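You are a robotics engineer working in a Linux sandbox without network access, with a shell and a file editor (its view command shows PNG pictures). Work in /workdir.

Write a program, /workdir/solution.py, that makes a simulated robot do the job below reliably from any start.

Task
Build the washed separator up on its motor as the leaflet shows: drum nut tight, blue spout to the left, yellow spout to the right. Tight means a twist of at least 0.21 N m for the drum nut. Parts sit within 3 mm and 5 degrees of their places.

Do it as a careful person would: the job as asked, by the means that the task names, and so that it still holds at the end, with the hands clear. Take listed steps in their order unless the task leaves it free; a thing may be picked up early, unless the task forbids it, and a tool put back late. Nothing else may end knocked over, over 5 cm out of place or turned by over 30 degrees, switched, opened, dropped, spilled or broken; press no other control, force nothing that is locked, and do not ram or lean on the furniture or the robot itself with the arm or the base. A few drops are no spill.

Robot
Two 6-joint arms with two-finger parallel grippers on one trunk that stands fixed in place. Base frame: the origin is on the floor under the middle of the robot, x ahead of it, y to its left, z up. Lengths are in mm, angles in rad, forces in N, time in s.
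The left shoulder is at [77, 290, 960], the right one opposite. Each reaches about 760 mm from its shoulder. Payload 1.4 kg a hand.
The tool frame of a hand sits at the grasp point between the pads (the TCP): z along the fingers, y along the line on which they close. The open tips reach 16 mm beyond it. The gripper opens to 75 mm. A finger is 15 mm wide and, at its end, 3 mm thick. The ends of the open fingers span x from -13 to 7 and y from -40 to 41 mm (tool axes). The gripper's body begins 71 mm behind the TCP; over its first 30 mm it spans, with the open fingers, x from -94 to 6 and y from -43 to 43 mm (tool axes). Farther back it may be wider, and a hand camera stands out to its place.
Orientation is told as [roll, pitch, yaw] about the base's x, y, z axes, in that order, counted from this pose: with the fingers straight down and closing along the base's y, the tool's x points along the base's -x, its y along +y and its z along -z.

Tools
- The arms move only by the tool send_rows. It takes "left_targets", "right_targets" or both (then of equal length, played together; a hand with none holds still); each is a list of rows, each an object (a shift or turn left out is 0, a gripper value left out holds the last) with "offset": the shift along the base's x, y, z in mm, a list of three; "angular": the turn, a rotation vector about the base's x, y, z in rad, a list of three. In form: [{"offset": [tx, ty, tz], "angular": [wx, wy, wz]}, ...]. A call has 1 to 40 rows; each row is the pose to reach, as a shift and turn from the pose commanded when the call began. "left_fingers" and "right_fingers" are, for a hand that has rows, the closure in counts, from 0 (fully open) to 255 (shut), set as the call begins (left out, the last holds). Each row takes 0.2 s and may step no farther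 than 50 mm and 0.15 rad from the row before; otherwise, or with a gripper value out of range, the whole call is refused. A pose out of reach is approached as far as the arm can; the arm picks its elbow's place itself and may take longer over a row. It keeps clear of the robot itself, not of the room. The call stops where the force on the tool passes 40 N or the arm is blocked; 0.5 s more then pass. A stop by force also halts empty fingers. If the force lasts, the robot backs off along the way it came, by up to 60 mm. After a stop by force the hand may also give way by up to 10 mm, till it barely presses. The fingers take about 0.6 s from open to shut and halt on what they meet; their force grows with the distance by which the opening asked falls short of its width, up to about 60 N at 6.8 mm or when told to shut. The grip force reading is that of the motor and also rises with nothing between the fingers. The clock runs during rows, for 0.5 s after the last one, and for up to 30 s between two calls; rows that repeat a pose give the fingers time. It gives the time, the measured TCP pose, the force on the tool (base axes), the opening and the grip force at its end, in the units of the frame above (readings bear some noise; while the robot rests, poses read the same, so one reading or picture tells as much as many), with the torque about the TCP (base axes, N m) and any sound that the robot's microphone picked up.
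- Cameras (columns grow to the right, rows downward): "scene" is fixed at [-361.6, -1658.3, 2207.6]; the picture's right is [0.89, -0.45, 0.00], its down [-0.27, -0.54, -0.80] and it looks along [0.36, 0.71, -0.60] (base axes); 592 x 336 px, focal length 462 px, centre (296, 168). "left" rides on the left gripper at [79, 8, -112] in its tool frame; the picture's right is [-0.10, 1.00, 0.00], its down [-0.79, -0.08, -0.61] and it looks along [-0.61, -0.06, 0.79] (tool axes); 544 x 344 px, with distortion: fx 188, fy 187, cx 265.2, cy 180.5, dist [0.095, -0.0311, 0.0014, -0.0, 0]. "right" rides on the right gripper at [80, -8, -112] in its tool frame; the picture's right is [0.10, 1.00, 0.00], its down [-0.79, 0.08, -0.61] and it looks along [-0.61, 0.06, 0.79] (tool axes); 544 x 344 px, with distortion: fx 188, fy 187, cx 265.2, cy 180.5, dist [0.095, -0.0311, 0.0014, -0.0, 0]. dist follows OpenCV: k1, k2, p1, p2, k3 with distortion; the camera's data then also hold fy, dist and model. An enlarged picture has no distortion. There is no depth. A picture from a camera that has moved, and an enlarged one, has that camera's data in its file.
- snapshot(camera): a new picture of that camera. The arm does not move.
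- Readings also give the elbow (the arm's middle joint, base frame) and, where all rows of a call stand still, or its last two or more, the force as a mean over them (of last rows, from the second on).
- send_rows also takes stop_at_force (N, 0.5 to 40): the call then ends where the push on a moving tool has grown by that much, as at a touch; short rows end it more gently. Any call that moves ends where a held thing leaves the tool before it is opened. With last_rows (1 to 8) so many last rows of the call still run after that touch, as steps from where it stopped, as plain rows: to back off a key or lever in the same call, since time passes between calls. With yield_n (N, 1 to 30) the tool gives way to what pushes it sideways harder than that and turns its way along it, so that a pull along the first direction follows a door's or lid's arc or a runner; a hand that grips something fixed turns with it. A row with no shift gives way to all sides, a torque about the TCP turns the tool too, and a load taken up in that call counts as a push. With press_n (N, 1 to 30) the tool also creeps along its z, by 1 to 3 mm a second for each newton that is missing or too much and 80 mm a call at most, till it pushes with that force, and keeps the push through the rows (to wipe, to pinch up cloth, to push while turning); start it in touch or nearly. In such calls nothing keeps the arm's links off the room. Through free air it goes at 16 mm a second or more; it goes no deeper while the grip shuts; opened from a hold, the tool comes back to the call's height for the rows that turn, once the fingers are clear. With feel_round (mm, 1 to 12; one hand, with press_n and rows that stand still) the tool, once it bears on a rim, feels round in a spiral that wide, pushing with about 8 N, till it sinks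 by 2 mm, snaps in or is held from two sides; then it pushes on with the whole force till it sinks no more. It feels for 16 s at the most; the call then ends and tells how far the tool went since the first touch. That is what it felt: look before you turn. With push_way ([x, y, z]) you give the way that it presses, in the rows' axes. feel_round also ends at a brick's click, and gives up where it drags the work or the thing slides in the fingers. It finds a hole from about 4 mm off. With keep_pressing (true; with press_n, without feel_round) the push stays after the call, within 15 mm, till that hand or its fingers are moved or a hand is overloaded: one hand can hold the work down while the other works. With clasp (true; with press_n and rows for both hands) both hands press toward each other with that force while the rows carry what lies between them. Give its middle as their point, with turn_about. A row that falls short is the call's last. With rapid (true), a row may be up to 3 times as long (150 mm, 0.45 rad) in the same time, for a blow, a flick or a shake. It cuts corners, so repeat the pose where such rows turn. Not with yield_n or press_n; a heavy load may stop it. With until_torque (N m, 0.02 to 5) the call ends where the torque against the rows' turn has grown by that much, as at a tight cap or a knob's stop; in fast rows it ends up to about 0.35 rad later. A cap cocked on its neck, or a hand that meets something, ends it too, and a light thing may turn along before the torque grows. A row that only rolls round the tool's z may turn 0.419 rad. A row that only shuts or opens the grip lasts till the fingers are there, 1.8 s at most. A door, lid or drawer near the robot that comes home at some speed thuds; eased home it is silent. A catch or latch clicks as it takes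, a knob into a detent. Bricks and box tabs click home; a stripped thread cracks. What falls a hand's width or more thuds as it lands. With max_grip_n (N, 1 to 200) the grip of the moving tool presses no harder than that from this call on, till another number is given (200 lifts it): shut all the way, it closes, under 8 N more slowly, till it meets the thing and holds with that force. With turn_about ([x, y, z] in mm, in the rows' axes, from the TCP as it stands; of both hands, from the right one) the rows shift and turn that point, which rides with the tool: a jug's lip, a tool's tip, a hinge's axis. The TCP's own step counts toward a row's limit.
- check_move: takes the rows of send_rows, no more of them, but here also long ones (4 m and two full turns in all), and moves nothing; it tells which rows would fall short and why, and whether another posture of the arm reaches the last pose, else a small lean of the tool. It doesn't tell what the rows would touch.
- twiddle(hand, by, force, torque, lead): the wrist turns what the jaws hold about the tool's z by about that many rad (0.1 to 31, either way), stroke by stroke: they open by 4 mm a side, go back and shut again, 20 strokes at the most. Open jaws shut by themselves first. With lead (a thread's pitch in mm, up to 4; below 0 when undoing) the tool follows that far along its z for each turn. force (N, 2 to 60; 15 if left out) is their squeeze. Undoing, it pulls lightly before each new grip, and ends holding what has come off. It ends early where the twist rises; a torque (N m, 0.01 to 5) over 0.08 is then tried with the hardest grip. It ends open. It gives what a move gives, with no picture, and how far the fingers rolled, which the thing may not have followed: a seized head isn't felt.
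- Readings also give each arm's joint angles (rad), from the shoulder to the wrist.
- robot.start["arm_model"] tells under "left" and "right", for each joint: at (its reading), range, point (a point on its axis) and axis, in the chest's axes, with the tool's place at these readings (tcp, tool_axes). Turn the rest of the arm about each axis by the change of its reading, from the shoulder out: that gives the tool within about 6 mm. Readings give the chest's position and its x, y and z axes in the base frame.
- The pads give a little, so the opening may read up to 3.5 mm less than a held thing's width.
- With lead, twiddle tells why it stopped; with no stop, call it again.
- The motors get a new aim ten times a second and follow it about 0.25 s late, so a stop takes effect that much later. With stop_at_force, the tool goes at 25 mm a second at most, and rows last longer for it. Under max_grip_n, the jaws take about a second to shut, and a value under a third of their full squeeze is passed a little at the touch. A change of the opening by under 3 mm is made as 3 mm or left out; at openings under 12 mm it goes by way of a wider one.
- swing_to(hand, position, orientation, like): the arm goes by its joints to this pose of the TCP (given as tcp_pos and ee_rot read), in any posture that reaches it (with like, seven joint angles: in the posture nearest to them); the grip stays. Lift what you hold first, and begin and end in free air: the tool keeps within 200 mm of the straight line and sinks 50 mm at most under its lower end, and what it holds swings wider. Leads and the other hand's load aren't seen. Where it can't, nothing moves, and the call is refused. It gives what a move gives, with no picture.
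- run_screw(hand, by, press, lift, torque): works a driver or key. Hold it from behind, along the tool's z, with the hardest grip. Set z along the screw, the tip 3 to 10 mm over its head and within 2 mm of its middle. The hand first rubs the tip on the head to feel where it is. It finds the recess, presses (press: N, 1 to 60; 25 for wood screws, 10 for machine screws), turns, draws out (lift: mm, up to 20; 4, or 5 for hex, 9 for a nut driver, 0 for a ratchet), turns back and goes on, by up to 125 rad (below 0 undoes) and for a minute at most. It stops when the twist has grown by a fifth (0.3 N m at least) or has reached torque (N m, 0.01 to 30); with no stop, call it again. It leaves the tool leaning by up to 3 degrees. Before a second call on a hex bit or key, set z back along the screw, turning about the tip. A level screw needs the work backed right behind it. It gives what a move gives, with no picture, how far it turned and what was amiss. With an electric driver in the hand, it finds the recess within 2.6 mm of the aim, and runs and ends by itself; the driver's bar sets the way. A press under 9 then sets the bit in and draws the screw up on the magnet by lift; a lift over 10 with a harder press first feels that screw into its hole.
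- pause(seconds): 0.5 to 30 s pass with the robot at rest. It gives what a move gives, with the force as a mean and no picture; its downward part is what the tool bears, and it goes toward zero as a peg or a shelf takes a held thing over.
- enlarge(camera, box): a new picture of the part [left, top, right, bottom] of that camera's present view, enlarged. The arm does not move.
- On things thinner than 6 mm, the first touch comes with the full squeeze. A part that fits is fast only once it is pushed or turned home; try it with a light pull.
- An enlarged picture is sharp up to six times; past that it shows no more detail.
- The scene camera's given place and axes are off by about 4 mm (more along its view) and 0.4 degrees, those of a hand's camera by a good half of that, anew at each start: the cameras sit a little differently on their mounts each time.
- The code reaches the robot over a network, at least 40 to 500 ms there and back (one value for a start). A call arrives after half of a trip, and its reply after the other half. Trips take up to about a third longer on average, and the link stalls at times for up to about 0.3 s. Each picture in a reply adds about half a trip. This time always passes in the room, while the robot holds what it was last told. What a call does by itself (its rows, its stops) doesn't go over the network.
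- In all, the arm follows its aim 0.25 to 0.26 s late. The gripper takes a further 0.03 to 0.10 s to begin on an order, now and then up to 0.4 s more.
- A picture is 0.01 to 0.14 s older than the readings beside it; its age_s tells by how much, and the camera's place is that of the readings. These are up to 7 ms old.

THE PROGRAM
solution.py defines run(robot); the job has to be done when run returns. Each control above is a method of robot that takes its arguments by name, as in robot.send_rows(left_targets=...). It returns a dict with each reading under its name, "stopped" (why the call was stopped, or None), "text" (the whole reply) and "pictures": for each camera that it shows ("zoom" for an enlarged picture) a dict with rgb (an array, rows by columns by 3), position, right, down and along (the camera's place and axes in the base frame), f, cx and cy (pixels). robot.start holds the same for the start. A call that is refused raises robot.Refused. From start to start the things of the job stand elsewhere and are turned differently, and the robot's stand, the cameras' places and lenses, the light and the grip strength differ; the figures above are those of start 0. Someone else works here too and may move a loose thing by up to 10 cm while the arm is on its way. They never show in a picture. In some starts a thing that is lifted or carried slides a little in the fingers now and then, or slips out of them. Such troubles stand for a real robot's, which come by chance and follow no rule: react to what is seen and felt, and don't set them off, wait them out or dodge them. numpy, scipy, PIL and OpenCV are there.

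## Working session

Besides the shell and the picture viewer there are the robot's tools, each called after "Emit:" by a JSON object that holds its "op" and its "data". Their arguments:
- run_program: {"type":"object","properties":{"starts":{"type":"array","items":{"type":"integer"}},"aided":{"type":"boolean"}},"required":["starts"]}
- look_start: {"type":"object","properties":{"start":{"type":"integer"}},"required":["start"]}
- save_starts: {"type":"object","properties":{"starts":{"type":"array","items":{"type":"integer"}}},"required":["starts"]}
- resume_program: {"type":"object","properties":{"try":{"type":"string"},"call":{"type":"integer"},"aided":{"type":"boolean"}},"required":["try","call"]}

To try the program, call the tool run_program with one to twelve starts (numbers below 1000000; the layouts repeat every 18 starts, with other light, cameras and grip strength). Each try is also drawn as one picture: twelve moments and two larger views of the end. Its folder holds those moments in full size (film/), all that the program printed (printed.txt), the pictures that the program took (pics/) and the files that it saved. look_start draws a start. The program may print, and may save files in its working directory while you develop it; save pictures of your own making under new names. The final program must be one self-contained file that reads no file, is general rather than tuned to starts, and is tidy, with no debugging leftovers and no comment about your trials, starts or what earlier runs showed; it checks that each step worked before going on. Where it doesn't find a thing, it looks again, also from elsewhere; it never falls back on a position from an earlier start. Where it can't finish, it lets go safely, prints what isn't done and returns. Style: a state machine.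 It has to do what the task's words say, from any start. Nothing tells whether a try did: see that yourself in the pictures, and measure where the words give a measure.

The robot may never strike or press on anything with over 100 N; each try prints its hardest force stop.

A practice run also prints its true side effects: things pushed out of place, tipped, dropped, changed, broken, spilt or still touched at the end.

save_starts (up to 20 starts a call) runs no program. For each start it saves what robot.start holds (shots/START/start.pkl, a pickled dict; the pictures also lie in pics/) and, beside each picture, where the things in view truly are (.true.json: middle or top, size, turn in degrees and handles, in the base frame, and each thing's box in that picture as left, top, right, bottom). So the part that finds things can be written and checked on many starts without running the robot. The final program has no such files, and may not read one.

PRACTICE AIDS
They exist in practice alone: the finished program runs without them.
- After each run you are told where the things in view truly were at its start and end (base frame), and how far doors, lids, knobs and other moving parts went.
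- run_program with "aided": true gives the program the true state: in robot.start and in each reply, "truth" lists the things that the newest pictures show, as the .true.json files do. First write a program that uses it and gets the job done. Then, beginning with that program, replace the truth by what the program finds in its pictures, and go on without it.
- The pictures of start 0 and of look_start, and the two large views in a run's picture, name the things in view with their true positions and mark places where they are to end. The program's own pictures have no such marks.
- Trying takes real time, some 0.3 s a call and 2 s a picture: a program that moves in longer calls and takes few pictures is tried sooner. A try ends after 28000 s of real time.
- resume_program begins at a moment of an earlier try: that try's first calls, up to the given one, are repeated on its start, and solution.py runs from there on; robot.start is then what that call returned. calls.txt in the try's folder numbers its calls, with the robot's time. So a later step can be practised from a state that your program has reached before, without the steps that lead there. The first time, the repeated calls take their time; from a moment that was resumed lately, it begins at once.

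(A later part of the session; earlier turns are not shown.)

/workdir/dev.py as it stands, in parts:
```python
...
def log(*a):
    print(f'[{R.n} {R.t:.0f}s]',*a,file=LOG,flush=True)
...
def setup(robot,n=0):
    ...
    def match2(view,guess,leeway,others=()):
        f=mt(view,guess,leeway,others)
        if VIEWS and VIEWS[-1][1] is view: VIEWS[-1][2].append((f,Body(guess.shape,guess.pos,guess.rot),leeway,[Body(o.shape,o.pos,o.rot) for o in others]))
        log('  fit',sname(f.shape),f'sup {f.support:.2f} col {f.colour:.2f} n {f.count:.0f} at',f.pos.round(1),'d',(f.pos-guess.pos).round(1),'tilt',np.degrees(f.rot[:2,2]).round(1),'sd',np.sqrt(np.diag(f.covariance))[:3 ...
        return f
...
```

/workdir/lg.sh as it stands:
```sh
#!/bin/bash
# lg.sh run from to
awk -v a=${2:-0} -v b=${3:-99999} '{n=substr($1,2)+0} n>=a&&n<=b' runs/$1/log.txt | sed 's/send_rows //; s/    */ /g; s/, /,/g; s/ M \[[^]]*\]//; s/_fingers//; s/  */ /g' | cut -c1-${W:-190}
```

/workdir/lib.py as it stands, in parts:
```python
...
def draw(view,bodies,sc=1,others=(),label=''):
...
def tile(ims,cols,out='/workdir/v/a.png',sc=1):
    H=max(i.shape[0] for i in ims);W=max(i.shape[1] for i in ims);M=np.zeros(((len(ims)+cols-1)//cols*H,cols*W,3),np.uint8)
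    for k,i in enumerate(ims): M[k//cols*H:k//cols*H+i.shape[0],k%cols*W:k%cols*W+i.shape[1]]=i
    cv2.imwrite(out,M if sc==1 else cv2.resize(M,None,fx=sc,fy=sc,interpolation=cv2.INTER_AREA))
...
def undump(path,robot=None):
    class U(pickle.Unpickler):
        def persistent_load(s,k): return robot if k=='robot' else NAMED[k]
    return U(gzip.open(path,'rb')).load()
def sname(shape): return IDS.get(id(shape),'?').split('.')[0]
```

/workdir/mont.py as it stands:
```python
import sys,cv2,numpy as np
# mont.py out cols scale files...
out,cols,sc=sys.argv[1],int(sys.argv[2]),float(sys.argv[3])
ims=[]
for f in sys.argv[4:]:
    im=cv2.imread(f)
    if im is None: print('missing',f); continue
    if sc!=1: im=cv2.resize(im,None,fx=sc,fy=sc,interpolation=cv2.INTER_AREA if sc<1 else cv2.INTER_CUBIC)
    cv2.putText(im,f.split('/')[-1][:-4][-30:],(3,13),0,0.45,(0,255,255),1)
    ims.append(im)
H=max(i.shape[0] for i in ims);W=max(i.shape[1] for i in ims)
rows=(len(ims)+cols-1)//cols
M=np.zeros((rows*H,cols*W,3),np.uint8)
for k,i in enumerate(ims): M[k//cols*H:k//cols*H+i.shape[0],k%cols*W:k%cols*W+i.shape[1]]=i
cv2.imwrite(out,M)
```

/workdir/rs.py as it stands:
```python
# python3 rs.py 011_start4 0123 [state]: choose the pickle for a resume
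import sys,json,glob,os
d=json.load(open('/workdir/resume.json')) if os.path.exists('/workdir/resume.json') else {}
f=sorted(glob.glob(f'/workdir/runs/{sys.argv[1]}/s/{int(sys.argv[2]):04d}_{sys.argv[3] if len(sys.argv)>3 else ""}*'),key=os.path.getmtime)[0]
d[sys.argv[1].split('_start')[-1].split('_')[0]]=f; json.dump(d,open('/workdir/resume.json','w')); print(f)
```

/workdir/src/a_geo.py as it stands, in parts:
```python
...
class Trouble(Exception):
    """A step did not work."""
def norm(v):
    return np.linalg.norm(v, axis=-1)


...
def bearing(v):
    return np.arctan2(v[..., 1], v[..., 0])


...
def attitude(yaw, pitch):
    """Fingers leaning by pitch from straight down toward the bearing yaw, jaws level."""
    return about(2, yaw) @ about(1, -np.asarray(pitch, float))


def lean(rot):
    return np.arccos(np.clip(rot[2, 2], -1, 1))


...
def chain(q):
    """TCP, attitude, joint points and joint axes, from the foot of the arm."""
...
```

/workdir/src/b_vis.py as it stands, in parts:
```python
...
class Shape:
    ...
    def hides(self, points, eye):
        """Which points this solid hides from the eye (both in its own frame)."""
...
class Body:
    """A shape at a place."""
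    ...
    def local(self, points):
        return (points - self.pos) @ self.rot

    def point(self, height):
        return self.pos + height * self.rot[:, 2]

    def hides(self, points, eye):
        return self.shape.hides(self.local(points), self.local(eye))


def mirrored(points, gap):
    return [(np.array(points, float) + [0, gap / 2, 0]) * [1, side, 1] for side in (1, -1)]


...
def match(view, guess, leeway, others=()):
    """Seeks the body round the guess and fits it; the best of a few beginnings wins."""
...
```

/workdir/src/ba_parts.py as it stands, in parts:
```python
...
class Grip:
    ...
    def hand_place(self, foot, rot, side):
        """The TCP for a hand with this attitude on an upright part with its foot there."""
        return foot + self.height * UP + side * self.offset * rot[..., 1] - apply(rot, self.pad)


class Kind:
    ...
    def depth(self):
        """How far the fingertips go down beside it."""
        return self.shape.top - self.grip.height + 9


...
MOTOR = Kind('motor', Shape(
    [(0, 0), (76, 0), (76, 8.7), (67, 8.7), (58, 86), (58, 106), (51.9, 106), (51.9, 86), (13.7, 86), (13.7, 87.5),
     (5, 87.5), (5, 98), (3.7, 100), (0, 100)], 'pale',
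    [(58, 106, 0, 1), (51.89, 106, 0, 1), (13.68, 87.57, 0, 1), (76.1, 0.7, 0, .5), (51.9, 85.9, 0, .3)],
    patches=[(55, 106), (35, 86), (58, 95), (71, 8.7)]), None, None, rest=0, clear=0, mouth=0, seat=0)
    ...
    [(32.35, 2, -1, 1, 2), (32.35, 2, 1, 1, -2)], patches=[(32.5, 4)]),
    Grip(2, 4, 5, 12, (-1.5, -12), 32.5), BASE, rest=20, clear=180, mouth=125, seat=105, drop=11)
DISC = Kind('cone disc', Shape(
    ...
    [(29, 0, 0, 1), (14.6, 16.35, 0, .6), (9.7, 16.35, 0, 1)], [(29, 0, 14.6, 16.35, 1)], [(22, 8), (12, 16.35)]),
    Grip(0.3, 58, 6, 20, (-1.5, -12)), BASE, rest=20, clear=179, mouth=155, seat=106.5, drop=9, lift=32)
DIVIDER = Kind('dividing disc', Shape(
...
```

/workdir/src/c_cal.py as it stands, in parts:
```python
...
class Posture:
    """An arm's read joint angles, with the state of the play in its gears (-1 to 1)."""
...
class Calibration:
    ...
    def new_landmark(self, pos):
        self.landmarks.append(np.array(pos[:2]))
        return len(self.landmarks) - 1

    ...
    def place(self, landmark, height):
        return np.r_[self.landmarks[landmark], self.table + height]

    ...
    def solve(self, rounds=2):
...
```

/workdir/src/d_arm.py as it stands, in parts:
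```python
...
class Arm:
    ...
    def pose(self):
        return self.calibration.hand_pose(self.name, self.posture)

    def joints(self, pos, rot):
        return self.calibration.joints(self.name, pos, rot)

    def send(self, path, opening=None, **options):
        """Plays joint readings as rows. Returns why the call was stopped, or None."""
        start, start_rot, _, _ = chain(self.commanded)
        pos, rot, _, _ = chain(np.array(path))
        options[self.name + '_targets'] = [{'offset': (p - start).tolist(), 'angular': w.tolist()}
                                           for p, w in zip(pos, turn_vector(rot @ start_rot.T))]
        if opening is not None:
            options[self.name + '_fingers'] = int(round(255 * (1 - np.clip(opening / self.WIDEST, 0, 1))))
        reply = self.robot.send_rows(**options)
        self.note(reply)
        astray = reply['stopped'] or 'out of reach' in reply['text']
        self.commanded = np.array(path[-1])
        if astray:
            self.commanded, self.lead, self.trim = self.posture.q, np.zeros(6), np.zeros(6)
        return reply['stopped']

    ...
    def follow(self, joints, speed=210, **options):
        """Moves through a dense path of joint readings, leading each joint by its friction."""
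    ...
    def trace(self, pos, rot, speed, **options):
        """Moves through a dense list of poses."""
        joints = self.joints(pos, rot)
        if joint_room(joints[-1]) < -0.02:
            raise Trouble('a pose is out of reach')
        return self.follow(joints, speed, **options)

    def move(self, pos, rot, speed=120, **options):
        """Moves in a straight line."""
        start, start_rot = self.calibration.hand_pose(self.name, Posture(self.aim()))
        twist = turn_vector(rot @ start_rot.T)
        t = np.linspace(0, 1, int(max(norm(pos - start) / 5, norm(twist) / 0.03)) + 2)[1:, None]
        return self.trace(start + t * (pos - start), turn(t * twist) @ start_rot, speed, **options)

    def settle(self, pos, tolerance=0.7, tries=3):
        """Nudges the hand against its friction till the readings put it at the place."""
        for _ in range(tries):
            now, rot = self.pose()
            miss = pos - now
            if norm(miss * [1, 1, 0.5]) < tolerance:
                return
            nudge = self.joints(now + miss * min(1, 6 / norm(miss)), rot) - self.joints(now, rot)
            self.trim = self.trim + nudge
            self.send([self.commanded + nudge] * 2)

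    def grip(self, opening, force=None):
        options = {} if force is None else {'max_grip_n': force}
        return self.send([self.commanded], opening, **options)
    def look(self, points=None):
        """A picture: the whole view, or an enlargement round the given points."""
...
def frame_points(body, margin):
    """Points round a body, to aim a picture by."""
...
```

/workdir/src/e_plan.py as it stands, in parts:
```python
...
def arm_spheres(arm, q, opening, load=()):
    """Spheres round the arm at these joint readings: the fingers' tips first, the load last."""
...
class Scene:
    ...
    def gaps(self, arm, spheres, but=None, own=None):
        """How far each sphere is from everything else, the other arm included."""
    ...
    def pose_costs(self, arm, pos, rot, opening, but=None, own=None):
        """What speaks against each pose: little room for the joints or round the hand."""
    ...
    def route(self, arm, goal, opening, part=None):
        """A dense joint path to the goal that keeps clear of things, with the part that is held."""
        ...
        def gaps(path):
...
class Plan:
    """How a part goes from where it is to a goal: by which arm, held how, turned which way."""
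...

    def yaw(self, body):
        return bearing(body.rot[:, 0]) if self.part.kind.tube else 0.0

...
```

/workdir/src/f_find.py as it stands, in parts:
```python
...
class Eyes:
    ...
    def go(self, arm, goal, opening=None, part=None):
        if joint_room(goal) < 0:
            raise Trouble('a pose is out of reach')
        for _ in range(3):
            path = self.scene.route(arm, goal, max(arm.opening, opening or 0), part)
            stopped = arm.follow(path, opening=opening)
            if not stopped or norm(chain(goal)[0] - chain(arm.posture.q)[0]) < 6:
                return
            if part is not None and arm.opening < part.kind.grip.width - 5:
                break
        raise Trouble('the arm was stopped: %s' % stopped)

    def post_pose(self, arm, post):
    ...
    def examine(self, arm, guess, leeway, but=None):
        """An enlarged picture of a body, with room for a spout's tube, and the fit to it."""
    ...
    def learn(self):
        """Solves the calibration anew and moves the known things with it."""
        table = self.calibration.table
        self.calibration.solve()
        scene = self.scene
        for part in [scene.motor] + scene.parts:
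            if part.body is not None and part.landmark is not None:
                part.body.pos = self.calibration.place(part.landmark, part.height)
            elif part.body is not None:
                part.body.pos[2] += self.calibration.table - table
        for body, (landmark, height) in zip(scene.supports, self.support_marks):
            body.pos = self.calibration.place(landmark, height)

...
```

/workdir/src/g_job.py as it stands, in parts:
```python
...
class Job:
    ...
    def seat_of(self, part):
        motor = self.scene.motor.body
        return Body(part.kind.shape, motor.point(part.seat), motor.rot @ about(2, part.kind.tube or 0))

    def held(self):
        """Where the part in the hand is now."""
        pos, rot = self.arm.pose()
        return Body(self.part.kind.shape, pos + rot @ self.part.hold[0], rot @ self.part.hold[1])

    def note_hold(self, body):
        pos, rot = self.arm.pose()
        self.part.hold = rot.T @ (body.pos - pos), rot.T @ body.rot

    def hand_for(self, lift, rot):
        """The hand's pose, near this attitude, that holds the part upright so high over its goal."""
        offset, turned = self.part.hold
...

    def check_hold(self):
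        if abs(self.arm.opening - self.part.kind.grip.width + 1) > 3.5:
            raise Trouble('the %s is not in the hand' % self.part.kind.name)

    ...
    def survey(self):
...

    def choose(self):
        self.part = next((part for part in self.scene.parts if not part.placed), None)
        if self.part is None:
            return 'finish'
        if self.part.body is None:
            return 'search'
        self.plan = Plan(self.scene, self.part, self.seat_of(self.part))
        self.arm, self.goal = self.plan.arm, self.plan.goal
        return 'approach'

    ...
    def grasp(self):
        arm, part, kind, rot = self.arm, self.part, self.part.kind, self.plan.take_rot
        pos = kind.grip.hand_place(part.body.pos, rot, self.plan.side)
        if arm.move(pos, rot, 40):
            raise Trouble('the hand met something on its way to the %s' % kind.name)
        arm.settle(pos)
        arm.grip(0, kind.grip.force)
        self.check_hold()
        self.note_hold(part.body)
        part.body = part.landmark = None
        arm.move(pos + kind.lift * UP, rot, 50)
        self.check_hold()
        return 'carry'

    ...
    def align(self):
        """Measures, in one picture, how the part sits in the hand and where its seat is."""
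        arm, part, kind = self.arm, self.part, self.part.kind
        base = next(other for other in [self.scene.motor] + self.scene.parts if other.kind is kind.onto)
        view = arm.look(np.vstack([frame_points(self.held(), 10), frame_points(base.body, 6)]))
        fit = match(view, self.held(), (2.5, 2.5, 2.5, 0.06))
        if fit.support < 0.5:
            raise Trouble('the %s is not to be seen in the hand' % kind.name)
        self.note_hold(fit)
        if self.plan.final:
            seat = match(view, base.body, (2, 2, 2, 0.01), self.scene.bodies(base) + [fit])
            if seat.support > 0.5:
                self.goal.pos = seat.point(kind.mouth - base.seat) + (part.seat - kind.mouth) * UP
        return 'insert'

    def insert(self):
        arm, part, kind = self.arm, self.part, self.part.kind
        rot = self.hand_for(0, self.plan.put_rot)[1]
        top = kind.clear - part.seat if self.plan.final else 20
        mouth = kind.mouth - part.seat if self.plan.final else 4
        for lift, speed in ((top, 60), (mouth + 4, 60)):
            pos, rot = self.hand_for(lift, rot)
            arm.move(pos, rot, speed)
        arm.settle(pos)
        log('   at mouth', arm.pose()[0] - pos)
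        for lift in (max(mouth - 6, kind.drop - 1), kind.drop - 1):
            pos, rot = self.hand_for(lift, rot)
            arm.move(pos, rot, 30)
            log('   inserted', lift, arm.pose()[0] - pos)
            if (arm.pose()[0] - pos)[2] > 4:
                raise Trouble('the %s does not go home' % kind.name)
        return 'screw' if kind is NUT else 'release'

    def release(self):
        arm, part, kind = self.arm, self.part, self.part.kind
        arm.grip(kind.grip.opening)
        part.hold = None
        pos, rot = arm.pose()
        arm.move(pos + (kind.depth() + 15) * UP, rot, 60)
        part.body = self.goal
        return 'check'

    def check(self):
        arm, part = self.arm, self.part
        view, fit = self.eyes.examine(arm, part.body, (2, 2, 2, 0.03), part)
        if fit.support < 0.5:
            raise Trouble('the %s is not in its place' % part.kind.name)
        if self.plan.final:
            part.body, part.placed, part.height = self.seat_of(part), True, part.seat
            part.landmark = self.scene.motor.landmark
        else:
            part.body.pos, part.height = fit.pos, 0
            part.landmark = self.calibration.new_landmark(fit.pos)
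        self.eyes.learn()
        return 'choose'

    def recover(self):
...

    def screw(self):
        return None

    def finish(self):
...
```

```bash
cd /workdir && python3 - <<'E'
def sub(f,a,b):
    s=open(f).read(); assert a in s,(f,a); open(f,'w').write(s.replace(a,b,1))
sub('src/b_vis.py',"""def mirrored(points, gap):""","""class Stack:
    \"\"\"Upright bodies on one axis, as one shape that stands where the first does.\"\"\"

    def __init__(self, bodies):
        self.bodies = [Body(body.shape, body.pos - bodies[0].pos) for body in bodies]
        self.colour, self.skin = bodies[0].shape.colour, bodies[0].shape.skin

    def edges(self, eye, gap):
        rows = []
        for body in self.bodies:
            own = body.shape.edges(body.local(eye), gap)
            own[:, :3] += body.pos
            for other in self.bodies:
                own = own if other is body else own[~other.hides(own[:, :3], eye)]
            rows.append(own)
        return np.vstack(rows)


def mirrored(points, gap):""")
sub('src/d_arm.py',"""    def settle(self, pos, tolerance=0.7, tries=3):
        \"\"\"Nudges the hand against its friction till the readings put it at the place.\"\"\"
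        for _ in range(tries):
            now, rot = self.pose()
            miss = pos - now
            if norm(miss * [1, 1, 0.5]) < tolerance:
                return
            nudge = self.joints(now + miss * min(1, 6 / norm(miss)), rot) - self.joints(now, rot)
            self.trim = self.trim + nudge
            self.send([self.commanded + nudge] * 2)
""","""    def settle(self, pos, tolerance):
        \"\"\"Nudges the hand against its friction till the readings put it at the place (per axis).\"\"\"
        for gain in (0.9, 0.7, 0.7, 0.7):
            now, rot = self.pose()
            miss = pos - now
            if norm(miss / tolerance) < 1:
                return
            nudge = self.joints(now + miss * min(gain, 8 / norm(miss)), rot) - self.joints(now, rot)
            self.trim = self.trim + nudge
            self.send([self.commanded + nudge] * 2)

    def feel(self, width, force):
        \"\"\"Presses down and feels round till the held thing sinks in.\"\"\"
        self.send([self.commanded] * 2, feel_round=width, press_n=force, push_way=[0, 0, -1])
""")
sub('src/d_arm.py',"astray = reply['stopped'] or 'out of reach' in reply['text']","astray = reply['stopped'] or 'out of reach' in reply['text'] or 'press_n' in options")
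f='src/g_job.py'
sub(f,"        arm.settle(pos)\n        arm.grip(0","        arm.settle(pos, (1.5, 1.5, 1.2))\n        arm.grip(0")
sub(f,"""            seat = match(view, base.body, (2, 2, 2, 0.01), self.scene.bodies(base) + [fit])
            if seat.support > 0.5:
                self.goal.pos = seat.point(kind.mouth - base.seat) + (part.seat - kind.mouth) * UP
""","""            stack = self.fit_stack(view, [fit])
            if stack.support > 0.5:
                self.goal.pos = base.body.pos - self.scene.motor.body.pos + stack.point(kind.mouth)
                self.goal.pos[2] = stack.pos[2] + part.seat
""")
sub(f,"""    def check_hold(self):""","""    def fit_stack(self, view, others):
        bodies = [self.scene.motor.body] + [part.body for part in self.scene.parts if part.placed]
        return match(view, Body(Stack(bodies), bodies[0].pos), (2, 2, 2, 0.006), others)

    def check_hold(self):""")
sub(f,"""        for lift, speed in ((top, 60), (mouth + 4, 60)):
            pos, rot = self.hand_for(lift, rot)
            arm.move(pos, rot, speed)
        arm.settle(pos)
        log('   at mouth', arm.pose()[0] - pos)
        for lift in (max(mouth - 6, kind.drop - 1), kind.drop - 1):
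            pos, rot = self.hand_for(lift, rot)
            arm.move(pos, rot, 30)
            log('   inserted', lift, arm.pose()[0] - pos)
            if (arm.pose()[0] - pos)[2] > 4:
                raise Trouble('the %s does not go home' % kind.name)
""","""        for lift in (top, mouth + 6):
            pos, rot = self.hand_for(lift, rot)
            arm.move(pos, rot, 60)
            arm.settle(pos, (2.5, 2.5, 3) if lift == top else (1, 1, 2.5))
        log('   at mouth', arm.pose()[0] - pos)
        for lift in sorted({max(mouth - 8, kind.drop - 2), kind.drop - 2}, reverse=True):
            pos, rot = self.hand_for(lift, rot)
            arm.move(pos, rot, 30)
            log('   inserted', lift, arm.pose()[0] - pos)
            if (arm.pose()[0] - pos)[2] > 4.5:
                arm.feel(5, 8)
                log('   felt', lift, arm.pose()[0] - pos)
            if (arm.pose()[0] - pos)[2] > 4.5:
                raise Trouble('the %s does not go home' % kind.name)
""")
sub(f,"""        view, fit = self.eyes.examine(arm, part.body, (2, 2, 2, 0.03), part)
        if fit.support < 0.5:
            raise Trouble('the %s is not in its place' % part.kind.name)
        if self.plan.final:
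            part.body, part.placed, part.height = self.seat_of(part), True, part.seat
            part.landmark = self.scene.motor.landmark
        else:
            part.body.pos, part.height = fit.pos, 0
            part.landmark = self.calibration.new_landmark(fit.pos)
        self.eyes.learn()
        return 'choose'
""","""        motor = self.scene.motor
        view = arm.look(np.vstack([frame_points(part.body, 10), frame_points(Body(MOTOR.shape, part.body.pos - 106 * UP), 5)[:24]]))
        fit = match(view, part.body, (2, 2, 2, 0.03), self.scene.bodies(part))
        if fit.support < 0.5:
            raise Trouble('the %s is not in its place' % part.kind.name)
        if self.plan.final:
            stack = self.fit_stack(view, [fit])
            log('   sits', fit.pos - stack.point(part.seat), lean(fit.rot) / DEG)
            part.body, part.placed = self.seat_of(part), True
        else:
            part.body.pos, part.height = fit.pos, 0
            part.landmark = self.calibration.new_landmark(fit.pos)
        return 'choose'
""")
sub('src/f_find.py',"""        table = self.calibration.table
        self.calibration.solve()
        scene = self.scene
        for part in [scene.motor] + scene.parts:
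            if part.body is not None and part.landmark is not None:
                part.body.pos = self.calibration.place(part.landmark, part.height)
            elif part.body is not None:
                part.body.pos[2] += self.calibration.table - table
""","""        self.calibration.solve()
        scene = self.scene
        for part in [scene.motor] + scene.parts:
            if part.placed:
                part.body.pos = scene.motor.body.point(part.seat)
            elif part.body is not None:
                part.body.pos = self.calibration.place(part.landmark, part.height)
""")
sub(f,"""    def choose(self):
""","""    def choose(self):
        self.eyes.learn()
""")
sub('src/ba_parts.py',"seat=106.5, drop=9","seat=106.5, drop=15")
sub('src/ba_parts.py',"seat=105, drop=11","seat=105, drop=12")
sub('dev.py',"log('  fit',sname(f.shape)","log('  fit',sname(f.shape) if isinstance(f.shape,Shape) else 'STACK'")
E
python3 rs.py 011_start7 91 align;  python3 rs.py 011_start4 142 choose
```

```text
/workdir/runs/011_start7/s/0091_align_base.pkl
/workdir/runs/011_start4/s/0142_choose_ring.pkl
```

Emit:
{"op": "resume_program", "data": {"try": "011_start7", "call": 91, "aided": true}}

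```text
start 7: the program ran to its end; ended at 140 s after 9 calls; force stops 0; side effects: none; picture: runs/012_start7/film.png
truly, at the start (base frame, mm): drum base middle [412.0, 113.0, 771.0], turned 144.0 degrees; rubber ring middle [565.0, -308.0, 752.0], turned -87.0 degrees; cone disc middle [462.0, -50.0, 758.0], turned -87.0 degrees; cone disc middle [467.0, -138.0, 758.0], turned -87.0 degrees; cone disc middle [472.0, -225.0, 758.0], turned -87.0 degrees; cone disc middle [477.0, -313.0, 758.0], turned -87.0 degrees; cone disc middle [550.0, -45.0, 758.0], turned -87.0 degrees; cone disc middle [555.0, -133.0, 758.0], turned -87.0 degrees; dividing disc middle [560.0, -220.0, 763.0], turned -87.0 degrees; drum cover middle [347.0, 2.0, 754.0], turned -69.0 degrees; skim milk spout middle [377.0, 312.0, 747.0], turned 82.0 degrees; cream spout middle [638.0, 253.0, 755.0], turned -21.0 degrees; float chamber middle [364.0, 619.0, 751.0], turned 125.0 degrees; float middle [338.0, -312.0, 741.0], turned 31.0 degrees; milk bowl middle [562.0, 488.0, 769.0], turned -76.0 degrees; milk plug middle [347.0, -216.0, 780.0], turned -83.0 degrees
truly, at the end (base frame, mm): drum base middle [545.0, 100.0, 858.0], turned 152.0 degrees; rubber ring middle [565.0, -308.0, 752.0], turned -87.0 degrees; cone disc middle [462.0, -50.0, 758.0], turned -87.0 degrees; cone disc middle [467.0, -138.0, 758.0], turned -87.0 degrees; cone disc middle [472.0, -225.0, 758.0], turned -87.0 degrees; cone disc middle [477.0, -313.0, 758.0], turned -87.0 degrees; cone disc middle [550.0, -45.0, 758.0], turned -87.0 degrees; cone disc middle [555.0, -133.0, 758.0], turned -87.0 degrees; dividing disc middle [560.0, -220.0, 763.0], turned -87.0 degrees; drum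 cover middle [347.0, 2.0, 754.0], turned -69.0 degrees; skim milk spout middle [377.0, 312.0, 747.0], turned 82.0 degrees; cream spout middle [638.0, 253.0, 755.0], turned -21.0 degrees; float chamber middle [364.0, 619.0, 751.0], turned 125.0 degrees; float middle [338.0, -312.0, 741.0], turned 31.0 degrees; milk bowl middle [562.0, 488.0, 769.0], turned -76.0 degrees; milk plug middle [347.0, -216.0, 780.0], turned -83.0 degrees
Traceback (most recent call last):
  File "<string>", line 65, in drive
  File "/workdir/src/g_job.py", line 20, in step
    self.state = getattr(self, self.state)()
                 ~~~~~~~~~~~~~~~~~~~~~~~~~^^
  File "/workdir/src/g_job.py", line 168, in check
    view = arm.look(np.vstack([frame_points(part.body, 10), frame_points(Body(MOTOR.shape, part.body.pos - 106 * UP), 5)[:24]]))
  File "<string>", line 31, in look2
  File "<string>", line 24, in flush
  File "<string>", line 13, in draw
  File "/workdir/src/b_vis.py", line 242, in visible_edges
    rows = rows[~other.hides(body.pos + rows[:, :3] @ body.rot.T, view.eye)]
                 ~~~~~~~~~~~^^^^^^^^^^^^^^^^^^^^^^^^^^^^^^^^^^^^^^^^^^^^^^^
  File "/workdir/src/b_vis.py", line 101, in hides
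    return self.shape.hides(self.local(points), self.local(eye))
           ^^^^^^^^^^^^^^^^
AttributeError: 'Stack' object has no attribute 'hides'
ended in check drum base 100 calls
```

```bash
cd /workdir && echo "Stack.hides=lambda s,p,e: np.zeros(len(p),bool)" >> lib.py && ./lg.sh 012_start7 | tail -12; cat > p2.py <<'E'
exec(open('/workdir/lib.py').read())
for d in sys.argv[1:]:
    e=undump(f'runs/{d}/s/survey.pkl'); sc=e.scene; m=sc.motor.body; print(d,m.pos)
    for a in sc.arms.values(): a.posture=Posture(a.joints(*e.post_pose(a,e.REST))); a.commanded=a.posture.q
    for p in sc.parts[:10]: p.body=Body(p.kind.shape,m.point(p.seat))
    foot=m.point(165)
    for arm in sc.arms.values():
      out=[]
      for pitch in np.arange(0.2,1.1,0.1):
        yaws=np.arange(1.8,-1.81,-0.05); rot=attitude(bearing(foot-arm.foot)+yaws,pitch); pos=NUT.grip.hand_place(foot,rot,0)
        c=sc.pose_costs(arm,pos,rot,48); ok=c<1.6
        if ok.any(): out.append(f'{pitch/DEG:.0f}:[{yaws[ok].max()/DEG:.0f},{yaws[ok].min()/DEG:.0f}]{ok.sum()*.05/DEG:.0f}')
      print('  ',arm.name,*out)
E
python3 p2.py 010_start0 010_start4 010_start5
```

```text
[95 115s] l 3 -> [546.3,96.5,907.7] F [3.7,-1.6,-2.1] open 16.9 58.3 
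[95 115s] at mouth [-0.57 0.65 -0.85]
[96 117s] l 5 -> [546.8,97.3,902.6] F [0.2,0.0,2.0] open 16.9 58.3 
[96 117s] inserted 4.5 [-0.28 1.01 7.95]
[97 135s] l 2 {'feel_round': 5,'press_n': 8,'push_way': [0,0,-1]} -> [549.6,92.8,889.0] F [-2.8,1.9,10.2] open 16.9 58.1 the left tool went since the first touch: [1.3,-1.4,0.2]
[97 135s] felt 4.5 [ 3.07 -2.1 -5.77]
[98 137s] l 3 -> [548.3,94.3,888.5] F [-2.6,1.1,9.0] open 16.9 57.8 
[98 137s] inserted -2.0 [ 1.5 -1.28 -0.05]
[98 137s] == release drum base believed [550.4 98.7 815.5] true [546.0,99.0,859.0] z[817.0,901.0] tilt 1 yaw 152.0
[99 138s] l 1 {'left': 126} -> [556.2,91.2,877.3] F [-1.3,0.2,-0.2] open 37.9 0.2 
[100 140s] l 6 -> [565.3,84.4,901.3] F [-1.5,0.4,-0.4] open 37.9 0.3 
[100 140s] == check drum base believed [548.7 100.2 817.5] true [545.0,100.0,858.0] z[817.0,900.0] tilt 0 yaw 152.0
010_start0 [544.74 100.6  728.43]
   left 23:[43,-43]89 29:[57,-57]117 34:[66,-66]135 40:[69,-69]140 46:[72,-72]146 52:[72,-72]146 57:[74,-72]149
   right 46:[29,-29]60 52:[40,-40]83 57:[46,-46]95
010_start4 [ 544.52 -200.3   729.78]
   left
   right 11:[37,-37]77 17:[80,-77]160 23:[80,-80]163 29:[83,-80]166 34:[83,-80]166 40:[80,-80]163 46:[80,-80]163 52:[80,-80]163 57:[80,-77]160
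010_start5 [444.26 198.6  729.16]
   left 11:[103,-103]209 17:[103,-103]209 23:[103,-103]209 29:[100,-100]203 34:[97,-95]195 40:[92,-92]186 46:[89,-89]180 52:[86,-86]175 57:[83,-83]169
   right 46:[26,-26]54 52:[37,-40]80 57:[46,-46]95
```

```bash
cd /workdir && python3 - <<'E'
def sub(f,a,b):
    s=open(f).read(); assert a in s,(f,a); open(f,'w').write(s.replace(a,b,1))
sub('src/d_arm.py',"""    def feel(self, width, force):
        \"\"\"Presses down and feels round till the held thing sinks in.\"\"\"
        self.send([self.commanded] * 2, feel_round=width, press_n=force, push_way=[0, 0, -1])
""","""    def circle(self, pos, rot, radius):
        \"\"\"Feels once round a place, and back to it.\"\"\"
        a = np.linspace(0, 3 * np.pi, 60)
        r = radius * np.minimum(1, np.minimum(a, a[::-1]) / (np.pi / 2))
        self.trace(pos + np.c_[r * np.cos(a), r * np.sin(a), 0 * a], rot, 3.5 * radius)
""")
sub('src/d_arm.py'," or 'press_n' in options","")
f='src/g_job.py'
sub(f,"""            if (arm.pose()[0] - pos)[2] > 4.5:
                arm.feel(5, 8)
                log('   felt', lift, arm.pose()[0] - pos)
""","""            for radius in (2.5, 4.5, 7, 9):
                if (arm.pose()[0] - pos)[2] > 4.5:
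                    arm.circle(pos, rot, radius)
                    log('   felt', lift, arm.pose()[0] - pos)
""")
sub(f,"""        log('   at mouth', arm.pose()[0] - pos)
""","""        log('   at mouth', arm.pose()[0] - pos)
        if kind is NUT and self.plan.final:
            pos, rot = self.hand_for(mouth - 6, rot)
            arm.move(pos, rot, 20)
            arm.circle(pos, rot, 2.5)
            log('   nut on', arm.pose()[0] - pos, self.held().pos)
            return 'screw'
""")
sub(f,"return 'screw' if kind is NUT else 'release'","return 'release'")
sub(f,"""    def screw(self):
        return None
""","""    def stroke_range(self, foot, pitches):
        \"\"\"The pitch, and the yaws from and to, of the best clockwise stroke round the nut.\"\"\"
        yaws = np.arange(1.1, -1.11, -0.05) + bearing(foot - self.arm.foot)
        best = (-np.inf,)
        for pitch in pitches:
            rot = attitude(yaws, pitch)
            costs = self.scene.pose_costs(self.arm, NUT.grip.hand_place(foot, rot, 0), rot, NUT.grip.opening, self.part)
            ends = np.flatnonzero(np.diff(np.r_[0, costs < 1.6, 0])).reshape(-1, 2)
            for first, last in ends:
                best = max(best, (yaws[first] - yaws[last - 1] - 1.5 * pitch, pitch, yaws[first], yaws[last - 1]))
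        if len(best) == 1:
            raise Trouble('there is no room to turn the nut')
        return best[1:]

    def swing_round(self, foot, pitch, start, end, speed, **options):
        rot = attitude(np.linspace(start, end, 50), pitch)
        return self.arm.trace(NUT.grip.hand_place(foot, rot, 0), rot, speed, **options)

    def screw(self):
        arm, part = self.arm, self.part
        if part.hold is not None:
            arm.grip(NUT.grip.opening)
            part.body, part.hold = Body(NUT.shape, self.goal.pos + (NUT.mouth - 2 - part.seat) * UP), None
        pitch, start, end = self.stroke_range(part.body.pos, Plan.PITCHES)
        rot = attitude(start, pitch)
        now = bearing(arm.pose()[1][:, 1]) - np.pi / 2
        self.swing_round(part.body.pos + 14 * UP, pitch, now, start, 200)
        view, fit = self.eyes.examine(arm, part.body, (1.5, 1.5, 2, 0.02), part)
        if fit.support > 0.5:
            part.body.pos = fit.pos
        log('   nut', (fit.pos - self.goal.pos), [t['yaw'] for t in self.robot.truth if t['name'] in ('drum base', 'drum cover')], pitch, start, end)
        pos = NUT.grip.hand_place(part.body.pos, rot, 0)
        arm.move(pos, rot, 40)
        arm.settle(pos, (1.5, 1.5, 1.5))
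        arm.grip(0, 30)
        stopped = self.swing_round(part.body.pos - 2 * UP, pitch, start, end, 200, until_torque=0.4)
        log('   stroke', stopped, arm.moment)
        arm.grip(NUT.grip.opening)
        pos, rot = arm.pose()
        arm.move(pos + 14 * UP, rot, 60)
        self.strokes = getattr(self, 'strokes', 0) + 1
        return 'screw' if self.strokes < 3 else None
""")
E
python3 rs.py 011_start4 142 choose
```

```text
/workdir/runs/011_start4/s/0142_choose_ring.pkl
```

Emit:
{"op": "resume_program", "data": {"try": "011_start4", "call": 142, "aided": true}}

```text
start 4: the program ran to its end; ended at 210 s after 23 calls; force stops 0; side effects: gs seal is still touched; gs disc is still touched; picture: runs/013_start4/film.png
truly, at the start (base frame, mm): drum base middle [396.0, -190.0, 771.0], turned -134.0 degrees; rubber ring middle [591.0, -606.0, 752.0], turned -95.0 degrees; cone disc middle [527.0, -335.0, 758.0], turned -95.0 degrees; cone disc middle [519.0, -422.0, 758.0], turned -95.0 degrees; cone disc middle [511.0, -510.0, 758.0], turned -95.0 degrees; cone disc middle [504.0, -597.0, 758.0], turned -95.0 degrees; cone disc middle [615.0, -342.0, 758.0], turned -95.0 degrees; cone disc middle [607.0, -430.0, 758.0], turned -95.0 degrees; dividing disc middle [599.0, -518.0, 763.0], turned -95.0 degrees; drum cover middle [360.0, -301.0, 754.0], turned 171.0 degrees; skim milk spout middle [376.0, 63.0, 747.0], turned 106.0 degrees; cream spout middle [587.0, -5.0, 755.0], turned 13.0 degrees; float chamber middle [454.0, 316.0, 751.0], turned -12.0 degrees; float middle [340.0, -683.0, 741.0], turned 143.0 degrees; milk bowl middle [644.0, 191.0, 769.0], turned -81.0 degrees; milk plug middle [404.0, -429.0,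 780.0], turned -122.0 degrees
truly, at the end (base frame, mm): drum base middle [530.0, -222.0, 865.0], turned -124.0 degrees; rubber ring middle [532.0, -215.0, 846.0], turned -50.0 degrees; cone disc middle [558.0, -198.0, 864.0], turned -83.0 degrees; cone disc middle [519.0, -422.0, 758.0], turned -95.0 degrees; cone disc middle [511.0, -510.0, 758.0], turned -95.0 degrees; cone disc middle [504.0, -597.0, 758.0], turned -95.0 degrees; cone disc middle [615.0, -343.0, 758.0], turned -95.0 degrees; cone disc middle [607.0, -430.0, 758.0], turned -95.0 degrees; dividing disc middle [599.0, -518.0, 763.0], turned -95.0 degrees; drum cover middle [360.0, -301.0, 754.0], turned 171.0 degrees; skim milk spout middle [376.0, 63.0, 747.0], turned 106.0 degrees; cream spout middle [587.0, -5.0, 755.0], turned 13.0 degrees; float chamber middle [454.0, 316.0, 751.0], turned -12.0 degrees; float middle [340.0, -683.0, 741.0], turned 143.0 degrees; milk bowl middle [644.0, 191.0, 769.0], turned -81.0 degrees; milk plug middle [404.0, -429.0, 780.0], turned -122.0 degrees
Trouble in state insert: the cone disc does not go home
ended in None cone disc 165 calls
```

```bash
cd /workdir && ./lg.sh 013_start4 150; ls runs/013_start4/v runs/013_start4/film | tr '\n' ' '; python3 mont.py v/a.png 3 1 runs/013_start4/v/*.jpg
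```

```text
[150 177s] r 6 -> [526.6,-336.4,795.0] F [-1.0,0.1,-0.1] open 56.7 16.4 
[150 177s] == carry cone disc believed [ 528.4 -335.6 784.3] true [529.0,-337.0,792.0] z[783.0,801.0] tilt 1 yaw -96.0
[151 180s] r 10 -> [544.3,-197.9,931.7] F [-1.5,-1.2,-1.2] open 56.7 16.0 
[151 180s] == align cone disc believed [ 545.9 -198.8 920. ] true [545.0,-198.0,929.0] z[919.0,938.0] tilt 1 yaw -81.0
[152 180s] fit DISC sup 0.95 col 0.87 n 166 at [ 546.1 -200.3 920.4] d [-0. -1.8 0. ] tilt [-0.1 1.2] sd [0.23 0.11 0.16]
[152 180s] fit STACK sup 0.47 col 0.78 n 494 at [ 545.4 -201.8 728.4] d [ 0.6 -1.5 -1.4] tilt [-0. -0.1] sd [0.4 0.24 0.16]
[152 180s] == insert cone disc believed [ 546.1 -200.3 920.4] true [545.0,-198.0,929.0] z[919.0,938.0] tilt 1 yaw -81.0
[153 182s] r 3 -> [544.1,-196.5,919.0] F [-2.9,0.4,-1.1] open 56.7 16.1 
[154 184s] r 2 -> [543.9,-197.9,921.5] F [-3.4,0.3,-1.1] open 56.7 16.5 
[155 185s] r 4 -> [546.1,-196.6,903.5] F [1.3,1.0,1.0] open 56.7 16.1 
[156 186s] r 2 -> [543.7,-197.3,901.8] F [0.8,0.5,1.0] open 56.7 16.2 
[157 187s] r 2 -> [543.6,-197.2,901.7] F [0.6,1.5,0.4] open 56.7 16.1 
[158 189s] r 2 -> [542.9,-197.4,902.4] F [3.0,1.7,0.8] open 56.7 15.8 
[159 190s] r 2 -> [542.6,-197.8,902.0] F [1.1,1.4,0.2] open 56.7 15.9 
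[159 190s] at mouth [-1.13 1.29 -0.18]
[160 192s] r 5 -> [543.8,-196.9,888.6] F [-1.0,1.0,0.3] open 56.7 16.7 
[160 192s] inserted 40.5 [0.02 2.03 0.41]
[161 194s] r 7 -> [553.3,-196.8,869.2] F [-0.7,0.3,0.8] open 56.4 15.9 
[161 194s] inserted 13 [9.34 2.02 8.25]
[162 198s] r 15 -> [553.4,-197.3,869.3] F [-0.2,1.0,1.1] open 56.4 16.3 
[162 198s] felt 13 [9.47 1.45 8.38]
[163 202s] r 15 -> [552.2,-197.4,868.0] F [2.8,0.4,0.9] open 56.4 15.5 
[163 202s] felt 13 [8.28 1.29 7.13]
[164 206s] r 15 -> [552.0,-198.5,867.8] F [2.9,1.4,1.1] open 56.4 15.8 
[164 206s] felt 13 [8.05 0.35 6.91]
[165 210s] r 15 -> [551.8,-199.6,867.1] F [-0.2,0.5,1.5] open 56.4 15.8 
[165 210s] felt 13 [ 7.95 -1.25 6.15]
[165 210s] == recover cone disc believed [ 553.3 -201.3 855.6] true [558.0,-198.0,864.0] z[839.0,888.0] tilt 36 yaw -83.0
runs/013_start4/film: 00_0s.png 01_19s.png 02_31s.png 03_50s.png 04_66s.png 05_83s.png 06_96s.png 07_113s.png 08_137s.png 09_162s.png 10_182s.png 11_210s.png  runs/013_start4/v: 0144.jpg 0144.pkl 0146.jpg 0146.pkl 0152.jpg 0152.pkl 
```

```bash
cd /workdir && python3 -c "
exec(open('lib.py').read())
v,f=undump('runs/013_start4/v/0152.pkl')
a=draw(v,[f[0][0],f[1][0]],sc=2); b=cv2.resize(v.rgb[:,:,::-1],None,fx=2,fy=2,interpolation=cv2.INTER_CUBIC)
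c=cv2.imread('runs/013_start4/film/11_210s.png'); print(c.shape)
tile([a[:,250:850],b[:,250:850],cv2.resize(c,None,fx=600/c.shape[1],fy=600/c.shape[1])],3)"
```

```text
(400, 640, 3)
```

View /workdir/v/a.png

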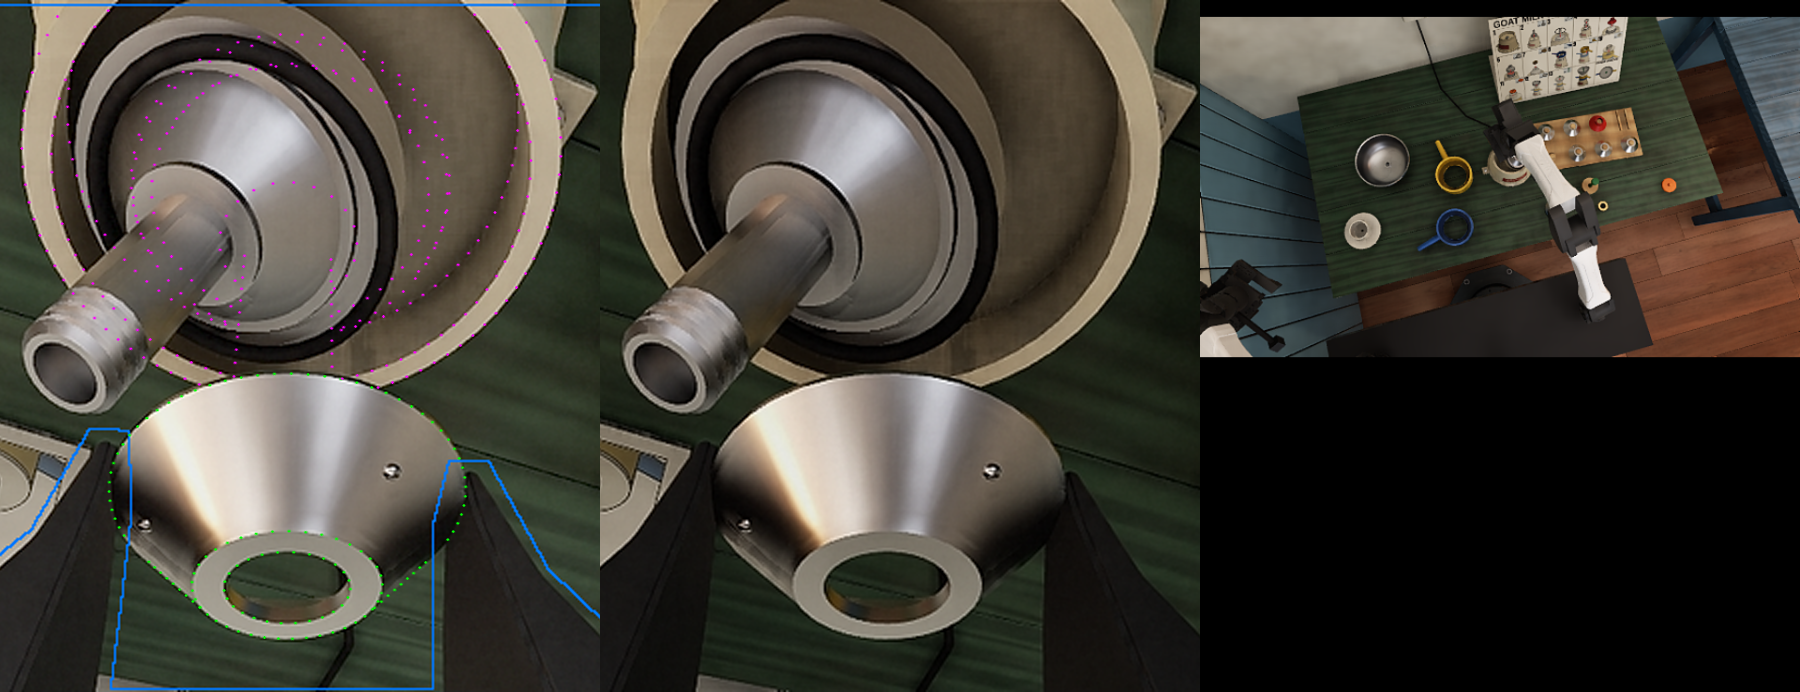

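```bash
cd /workdir && python3 - <<'E'
def sub(f,a,b):
    s=open(f).read(); assert a in s,(f,a); open(f,'w').write(s.replace(a,b,1))
sub('src/f_find.py',"""        for _ in range(3):
            path = self.scene.route(arm, goal, max(arm.opening, opening or 0), part)
            stopped = arm.follow(path, opening=opening)
            if not stopped or norm(chain(goal)[0] - chain(arm.posture.q)[0]) < 6:
                return
""","""        for _ in range(3):
            early = opening is not None and all(self.scene.gaps(arm, arm_spheres(arm, arm.posture.q, width)).min() > 10
                                                for width in np.linspace(arm.opening, opening, 4))
            path = self.scene.route(arm, goal, max(arm.opening, opening if early else 0), part)
            stopped = arm.follow(path, opening=opening if early else None)
            if not stopped or norm(chain(goal)[0] - chain(arm.posture.q)[0]) < 6:
                return arm.grip(opening) if opening is not None and not early else None
""")
f='src/g_job.py'
sub(f,"        arm.move(pos + (kind.depth() + 15) * UP, rot, 60)\n","        arm.move(pos + self.plan.retreat() * UP, rot, 60)\n")
sub(f,"""            if stack.support > 0.5:
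                self.goal.pos = base.body.pos - self.scene.motor.body.pos + stack.point(kind.mouth)
                self.goal.pos[2] = stack.pos[2] + part.seat
""","""            if stack.support < 0.55:
                raise Trouble('the separator does not look as it should')
            self.goal.pos = stack.point(kind.mouth) + (part.seat - kind.mouth) * UP
""")
f='src/e_plan.py'
sub(f,"""    def yaw(self, body):""","""    def retreat(self):
        \"\"\"How far the open hand rises from the part till it is over everything there.\"\"\"
        kind = self.part.kind
        return max(kind.depth() + 15, self.final * (kind.clear + 10 - self.part.seat - kind.drop - kind.grip.height))

    def yaw(self, body):""")
E
python3 rs.py 011_start4 142 choose
```

```text
/workdir/runs/011_start4/s/0142_choose_ring.pkl
```

Emit:
{"op": "resume_program", "data": {"try": "011_start4", "call": 142, "aided": true}}

```text
start 4: the program did not end by itself; ended at 24416 s after 17066 calls; force stops 0; side effects: none; picture: runs/014_start4/film.png
truly, at the start (base frame, mm): drum base middle [396.0, -190.0, 771.0], turned -134.0 degrees; rubber ring middle [591.0, -606.0, 752.0], turned -95.0 degrees; cone disc middle [527.0, -335.0, 758.0], turned -95.0 degrees; cone disc middle [519.0, -422.0, 758.0], turned -95.0 degrees; cone disc middle [511.0, -510.0, 758.0], turned -95.0 degrees; cone disc middle [504.0, -597.0, 758.0], turned -95.0 degrees; cone disc middle [615.0, -342.0, 758.0], turned -95.0 degrees; cone disc middle [607.0, -430.0, 758.0], turned -95.0 degrees; dividing disc middle [599.0, -518.0, 763.0], turned -95.0 degrees; drum cover middle [360.0, -301.0, 754.0], turned 171.0 degrees; skim milk spout middle [376.0, 63.0, 747.0], turned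 106.0 degrees; cream spout middle [587.0, -5.0, 755.0], turned 13.0 degrees; float chamber middle [454.0, 316.0, 751.0], turned -12.0 degrees; float middle [340.0, -683.0, 741.0], turned 143.0 degrees; milk bowl middle [644.0, 191.0, 769.0], turned -81.0 degrees; milk plug middle [404.0, -429.0, 780.0], turned -122.0 degrees
truly, at the end (base frame, mm): drum base middle [545.0, -200.0, 858.0], turned -134.0 degrees; rubber ring middle [546.0, -201.0, 837.0], turned -63.0 degrees; drum cover middle [545.0, -199.0, 863.0], turned -173.0 degrees; skim milk spout middle [376.0, 63.0, 747.0], turned 106.0 degrees; cream spout middle [587.0, -5.0, 755.0], turned 13.0 degrees; float chamber middle [454.0, 316.0, 751.0], turned -12.0 degrees; float middle [340.0, -683.0, 741.0], turned 143.0 degrees; milk bowl middle [644.0, 191.0, 769.0], turned -81.0 degrees; milk plug middle [404.0, -429.0, 780.0], turned -122.0 degrees; drum nut middle [330.0, -453.0, 735.0], turned -42.0 degrees; plug stand middle [404.0, -429.0, 742.0], turned -122.0 degrees
```

```bash
cd /workdir; du -sh runs/014_start4; df -h . | tail -1; grep "==\|plan\|sits" runs/014_start4/log.txt | grep -v "== \(grasp\|carry\|align\|insert\|approach\|release\|check\)" | head -60 | cut -c1-150; tail -3 runs/014_start4/log.txt | cut -c1-200
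```

```text
8.8G	runs/014_start4
/dev/vda        252G   12G   70G  14% /
[142 0s] == choose rubber ring believed [ 544.8 -200.2  834.8] true [545.0, -199.0, 837.0] z[835.0, 839.0] tilt 0 yaw -63.0
[142 0s] plan cone disc right 0 (0, 16) (15, 16) 0.7 
[164 200s]    sits [0.57 0.42 1.79] 0.20318833965366712
[164 200s] == choose cone disc believed [ 544.8 -200.2  836.3] true [545.0, -200.0, 845.0] z[837.0, 854.0] tilt 0 yaw -79.0
[164 200s] plan cone disc right 0 (-8, 24) (15, 24) 1.0 
[186 233s]    sits [0.18 0.62 2.65] 0.12583265959667317
[186 233s] == choose cone disc believed [ 544.6 -200.3  838.8] true [545.0, -199.0, 848.0] z[840.0, 857.0] tilt 0 yaw -72.0
[186 233s] plan cone disc right 0 (-30, 16) (15, 16) 0.7 
[206 263s]    sits [0.62 0.71 3.1 ] 0.11052261602642538
[206 263s] == choose cone disc believed [ 544.6 -200.3  841.2] true [545.0, -199.0, 851.0] z[843.0, 860.0] tilt 0 yaw -49.0
[206 263s] plan cone disc right 0 (-15, 24) (15, 24) 1.0 
[228 295s]    sits [ 0.71 -0.17  3.8 ] 0.17764214573614398
[228 295s] == choose cone disc believed [ 544.5 -200.3  843.5] true [545.0, -200.0, 854.0] z[846.0, 863.0] tilt 0 yaw -65.0
[228 295s] plan cone disc right 0 (-8, 16) (15, 16) 0.8 
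[253 334s]    sits [0.63 0.52 4.41] 0.24217305707079928
[253 334s] == choose cone disc believed [ 544.5 -200.3  845.9] true [545.0, -200.0, 857.0] z[849.0, 866.0] tilt 0 yaw -72.0
[253 334s] plan cone disc right 0 (-38, 16) (15, 16) 0.8 
[275 368s]    sits [-0.18  0.73  4.93] 0.17807785508297716
[275 368s] == choose cone disc believed [ 544.6 -200.3  848.1] true [545.0, -200.0, 857.0] z[849.0, 866.0] tilt 0 yaw -72.0
[275 368s] plan dividing disc right 0 (-22, 28) (15, 28) 1.2 
[300 411s]    sits [ 0.13 -0.07  5.86] 0.5230087766706014
[300 411s] == choose dividing disc believed [ 544.6 -200.2  850.4] true [545.0, -200.0, 868.0] z[855.0, 882.0] tilt 0 yaw -57.0
[300 411s] plan drum cover right 0 (0, 24) (15, 24) 1.0 
[324 446s]    sits [0.3  0.99 1.42] 0.1495582322342729
[324 446s] == choose drum cover believed [ 544.6 -200.2  838.6] true [545.0, -199.0, 863.0] z[839.0, 887.0] tilt 0 yaw -173.0
[324 446s] plan drum nut right 0 (-53, 20) (15, 20) 0.9 
[326 450s] == search drum nut believed [ 544.6 -200.2  730.2] true [330.0, -453.0, 735.0] z[730.0, 741.0] tilt 0 yaw -42.0
[344 474s] == choose drum nut 
[344 474s] plan drum nut right 0 (-53, 20) (15, 20) 0.9 
[346 478s] == search drum nut 
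[364 501s] == choose drum nut 
[364 501s] plan drum nut right 0 (-53, 20) (15, 20) 0.9 
[366 505s] == search drum nut 
[384 529s] == choose drum nut 
[384 529s] plan drum nut right 0 (-53, 20) (15, 20) 0.9 
[386 533s] == search drum nut 
[404 557s] == choose drum nut 
[404 557s] plan drum nut right 0 (-53, 20) (15, 20) 0.9 
[406 560s] == search drum nut 
[424 584s] == choose drum nut 
[424 584s] plan drum nut right 0 (-53, 20) (15, 20) 0.9 
[426 588s] == search drum nut 
[445 612s] == choose drum nut 
[445 612s] plan drum nut right 0 (-53, 20) (15, 20) 0.9 
[447 616s] == search drum nut 
[464 639s] == choose drum nut 
[464 639s] plan drum nut right 0 (-53, 20) (15, 20) 0.9 
[466 643s] == search drum nut 
[484 667s] == choose drum nut 
[484 667s] plan drum nut right 0 (-53, 20) (15, 20) 0.9 
[486 671s] == search drum nut 
[504 694s] == choose drum nut 
[504 694s] plan drum nut right 0 (-53, 20) (15, 20) 0.9 
[506 698s] == search drum nut 
[523 722s] == choose drum nut 
[523 722s] plan drum nut right 0 (-53, 20) (15, 20) 0.9 
[525 725s] == search drum nut 
[544 749s] == choose drum nut 
[544 749s] plan drum nut right 0 (-53, 20) (15, 20) 0.9 
[546 753s] == search drum nut 
[17206 24411s]   fit NUT sup 0.51 col 1.00 n 244 at [ 326.8 -454.2  730.5] d [0.  1.  0.7] tilt [0.4 0.4] sd [0.28 0.29 0.44]
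[17206 24411s] == search drum nut 
[17207 24416s]     send_rows r 17 {'right_fingers': 0} -> [390.0, -104.5, 1020.9] F [-1.0, -0.2, -0.1] M [-0.01, 0.0, 0.02] open 74.7 0.1  
```

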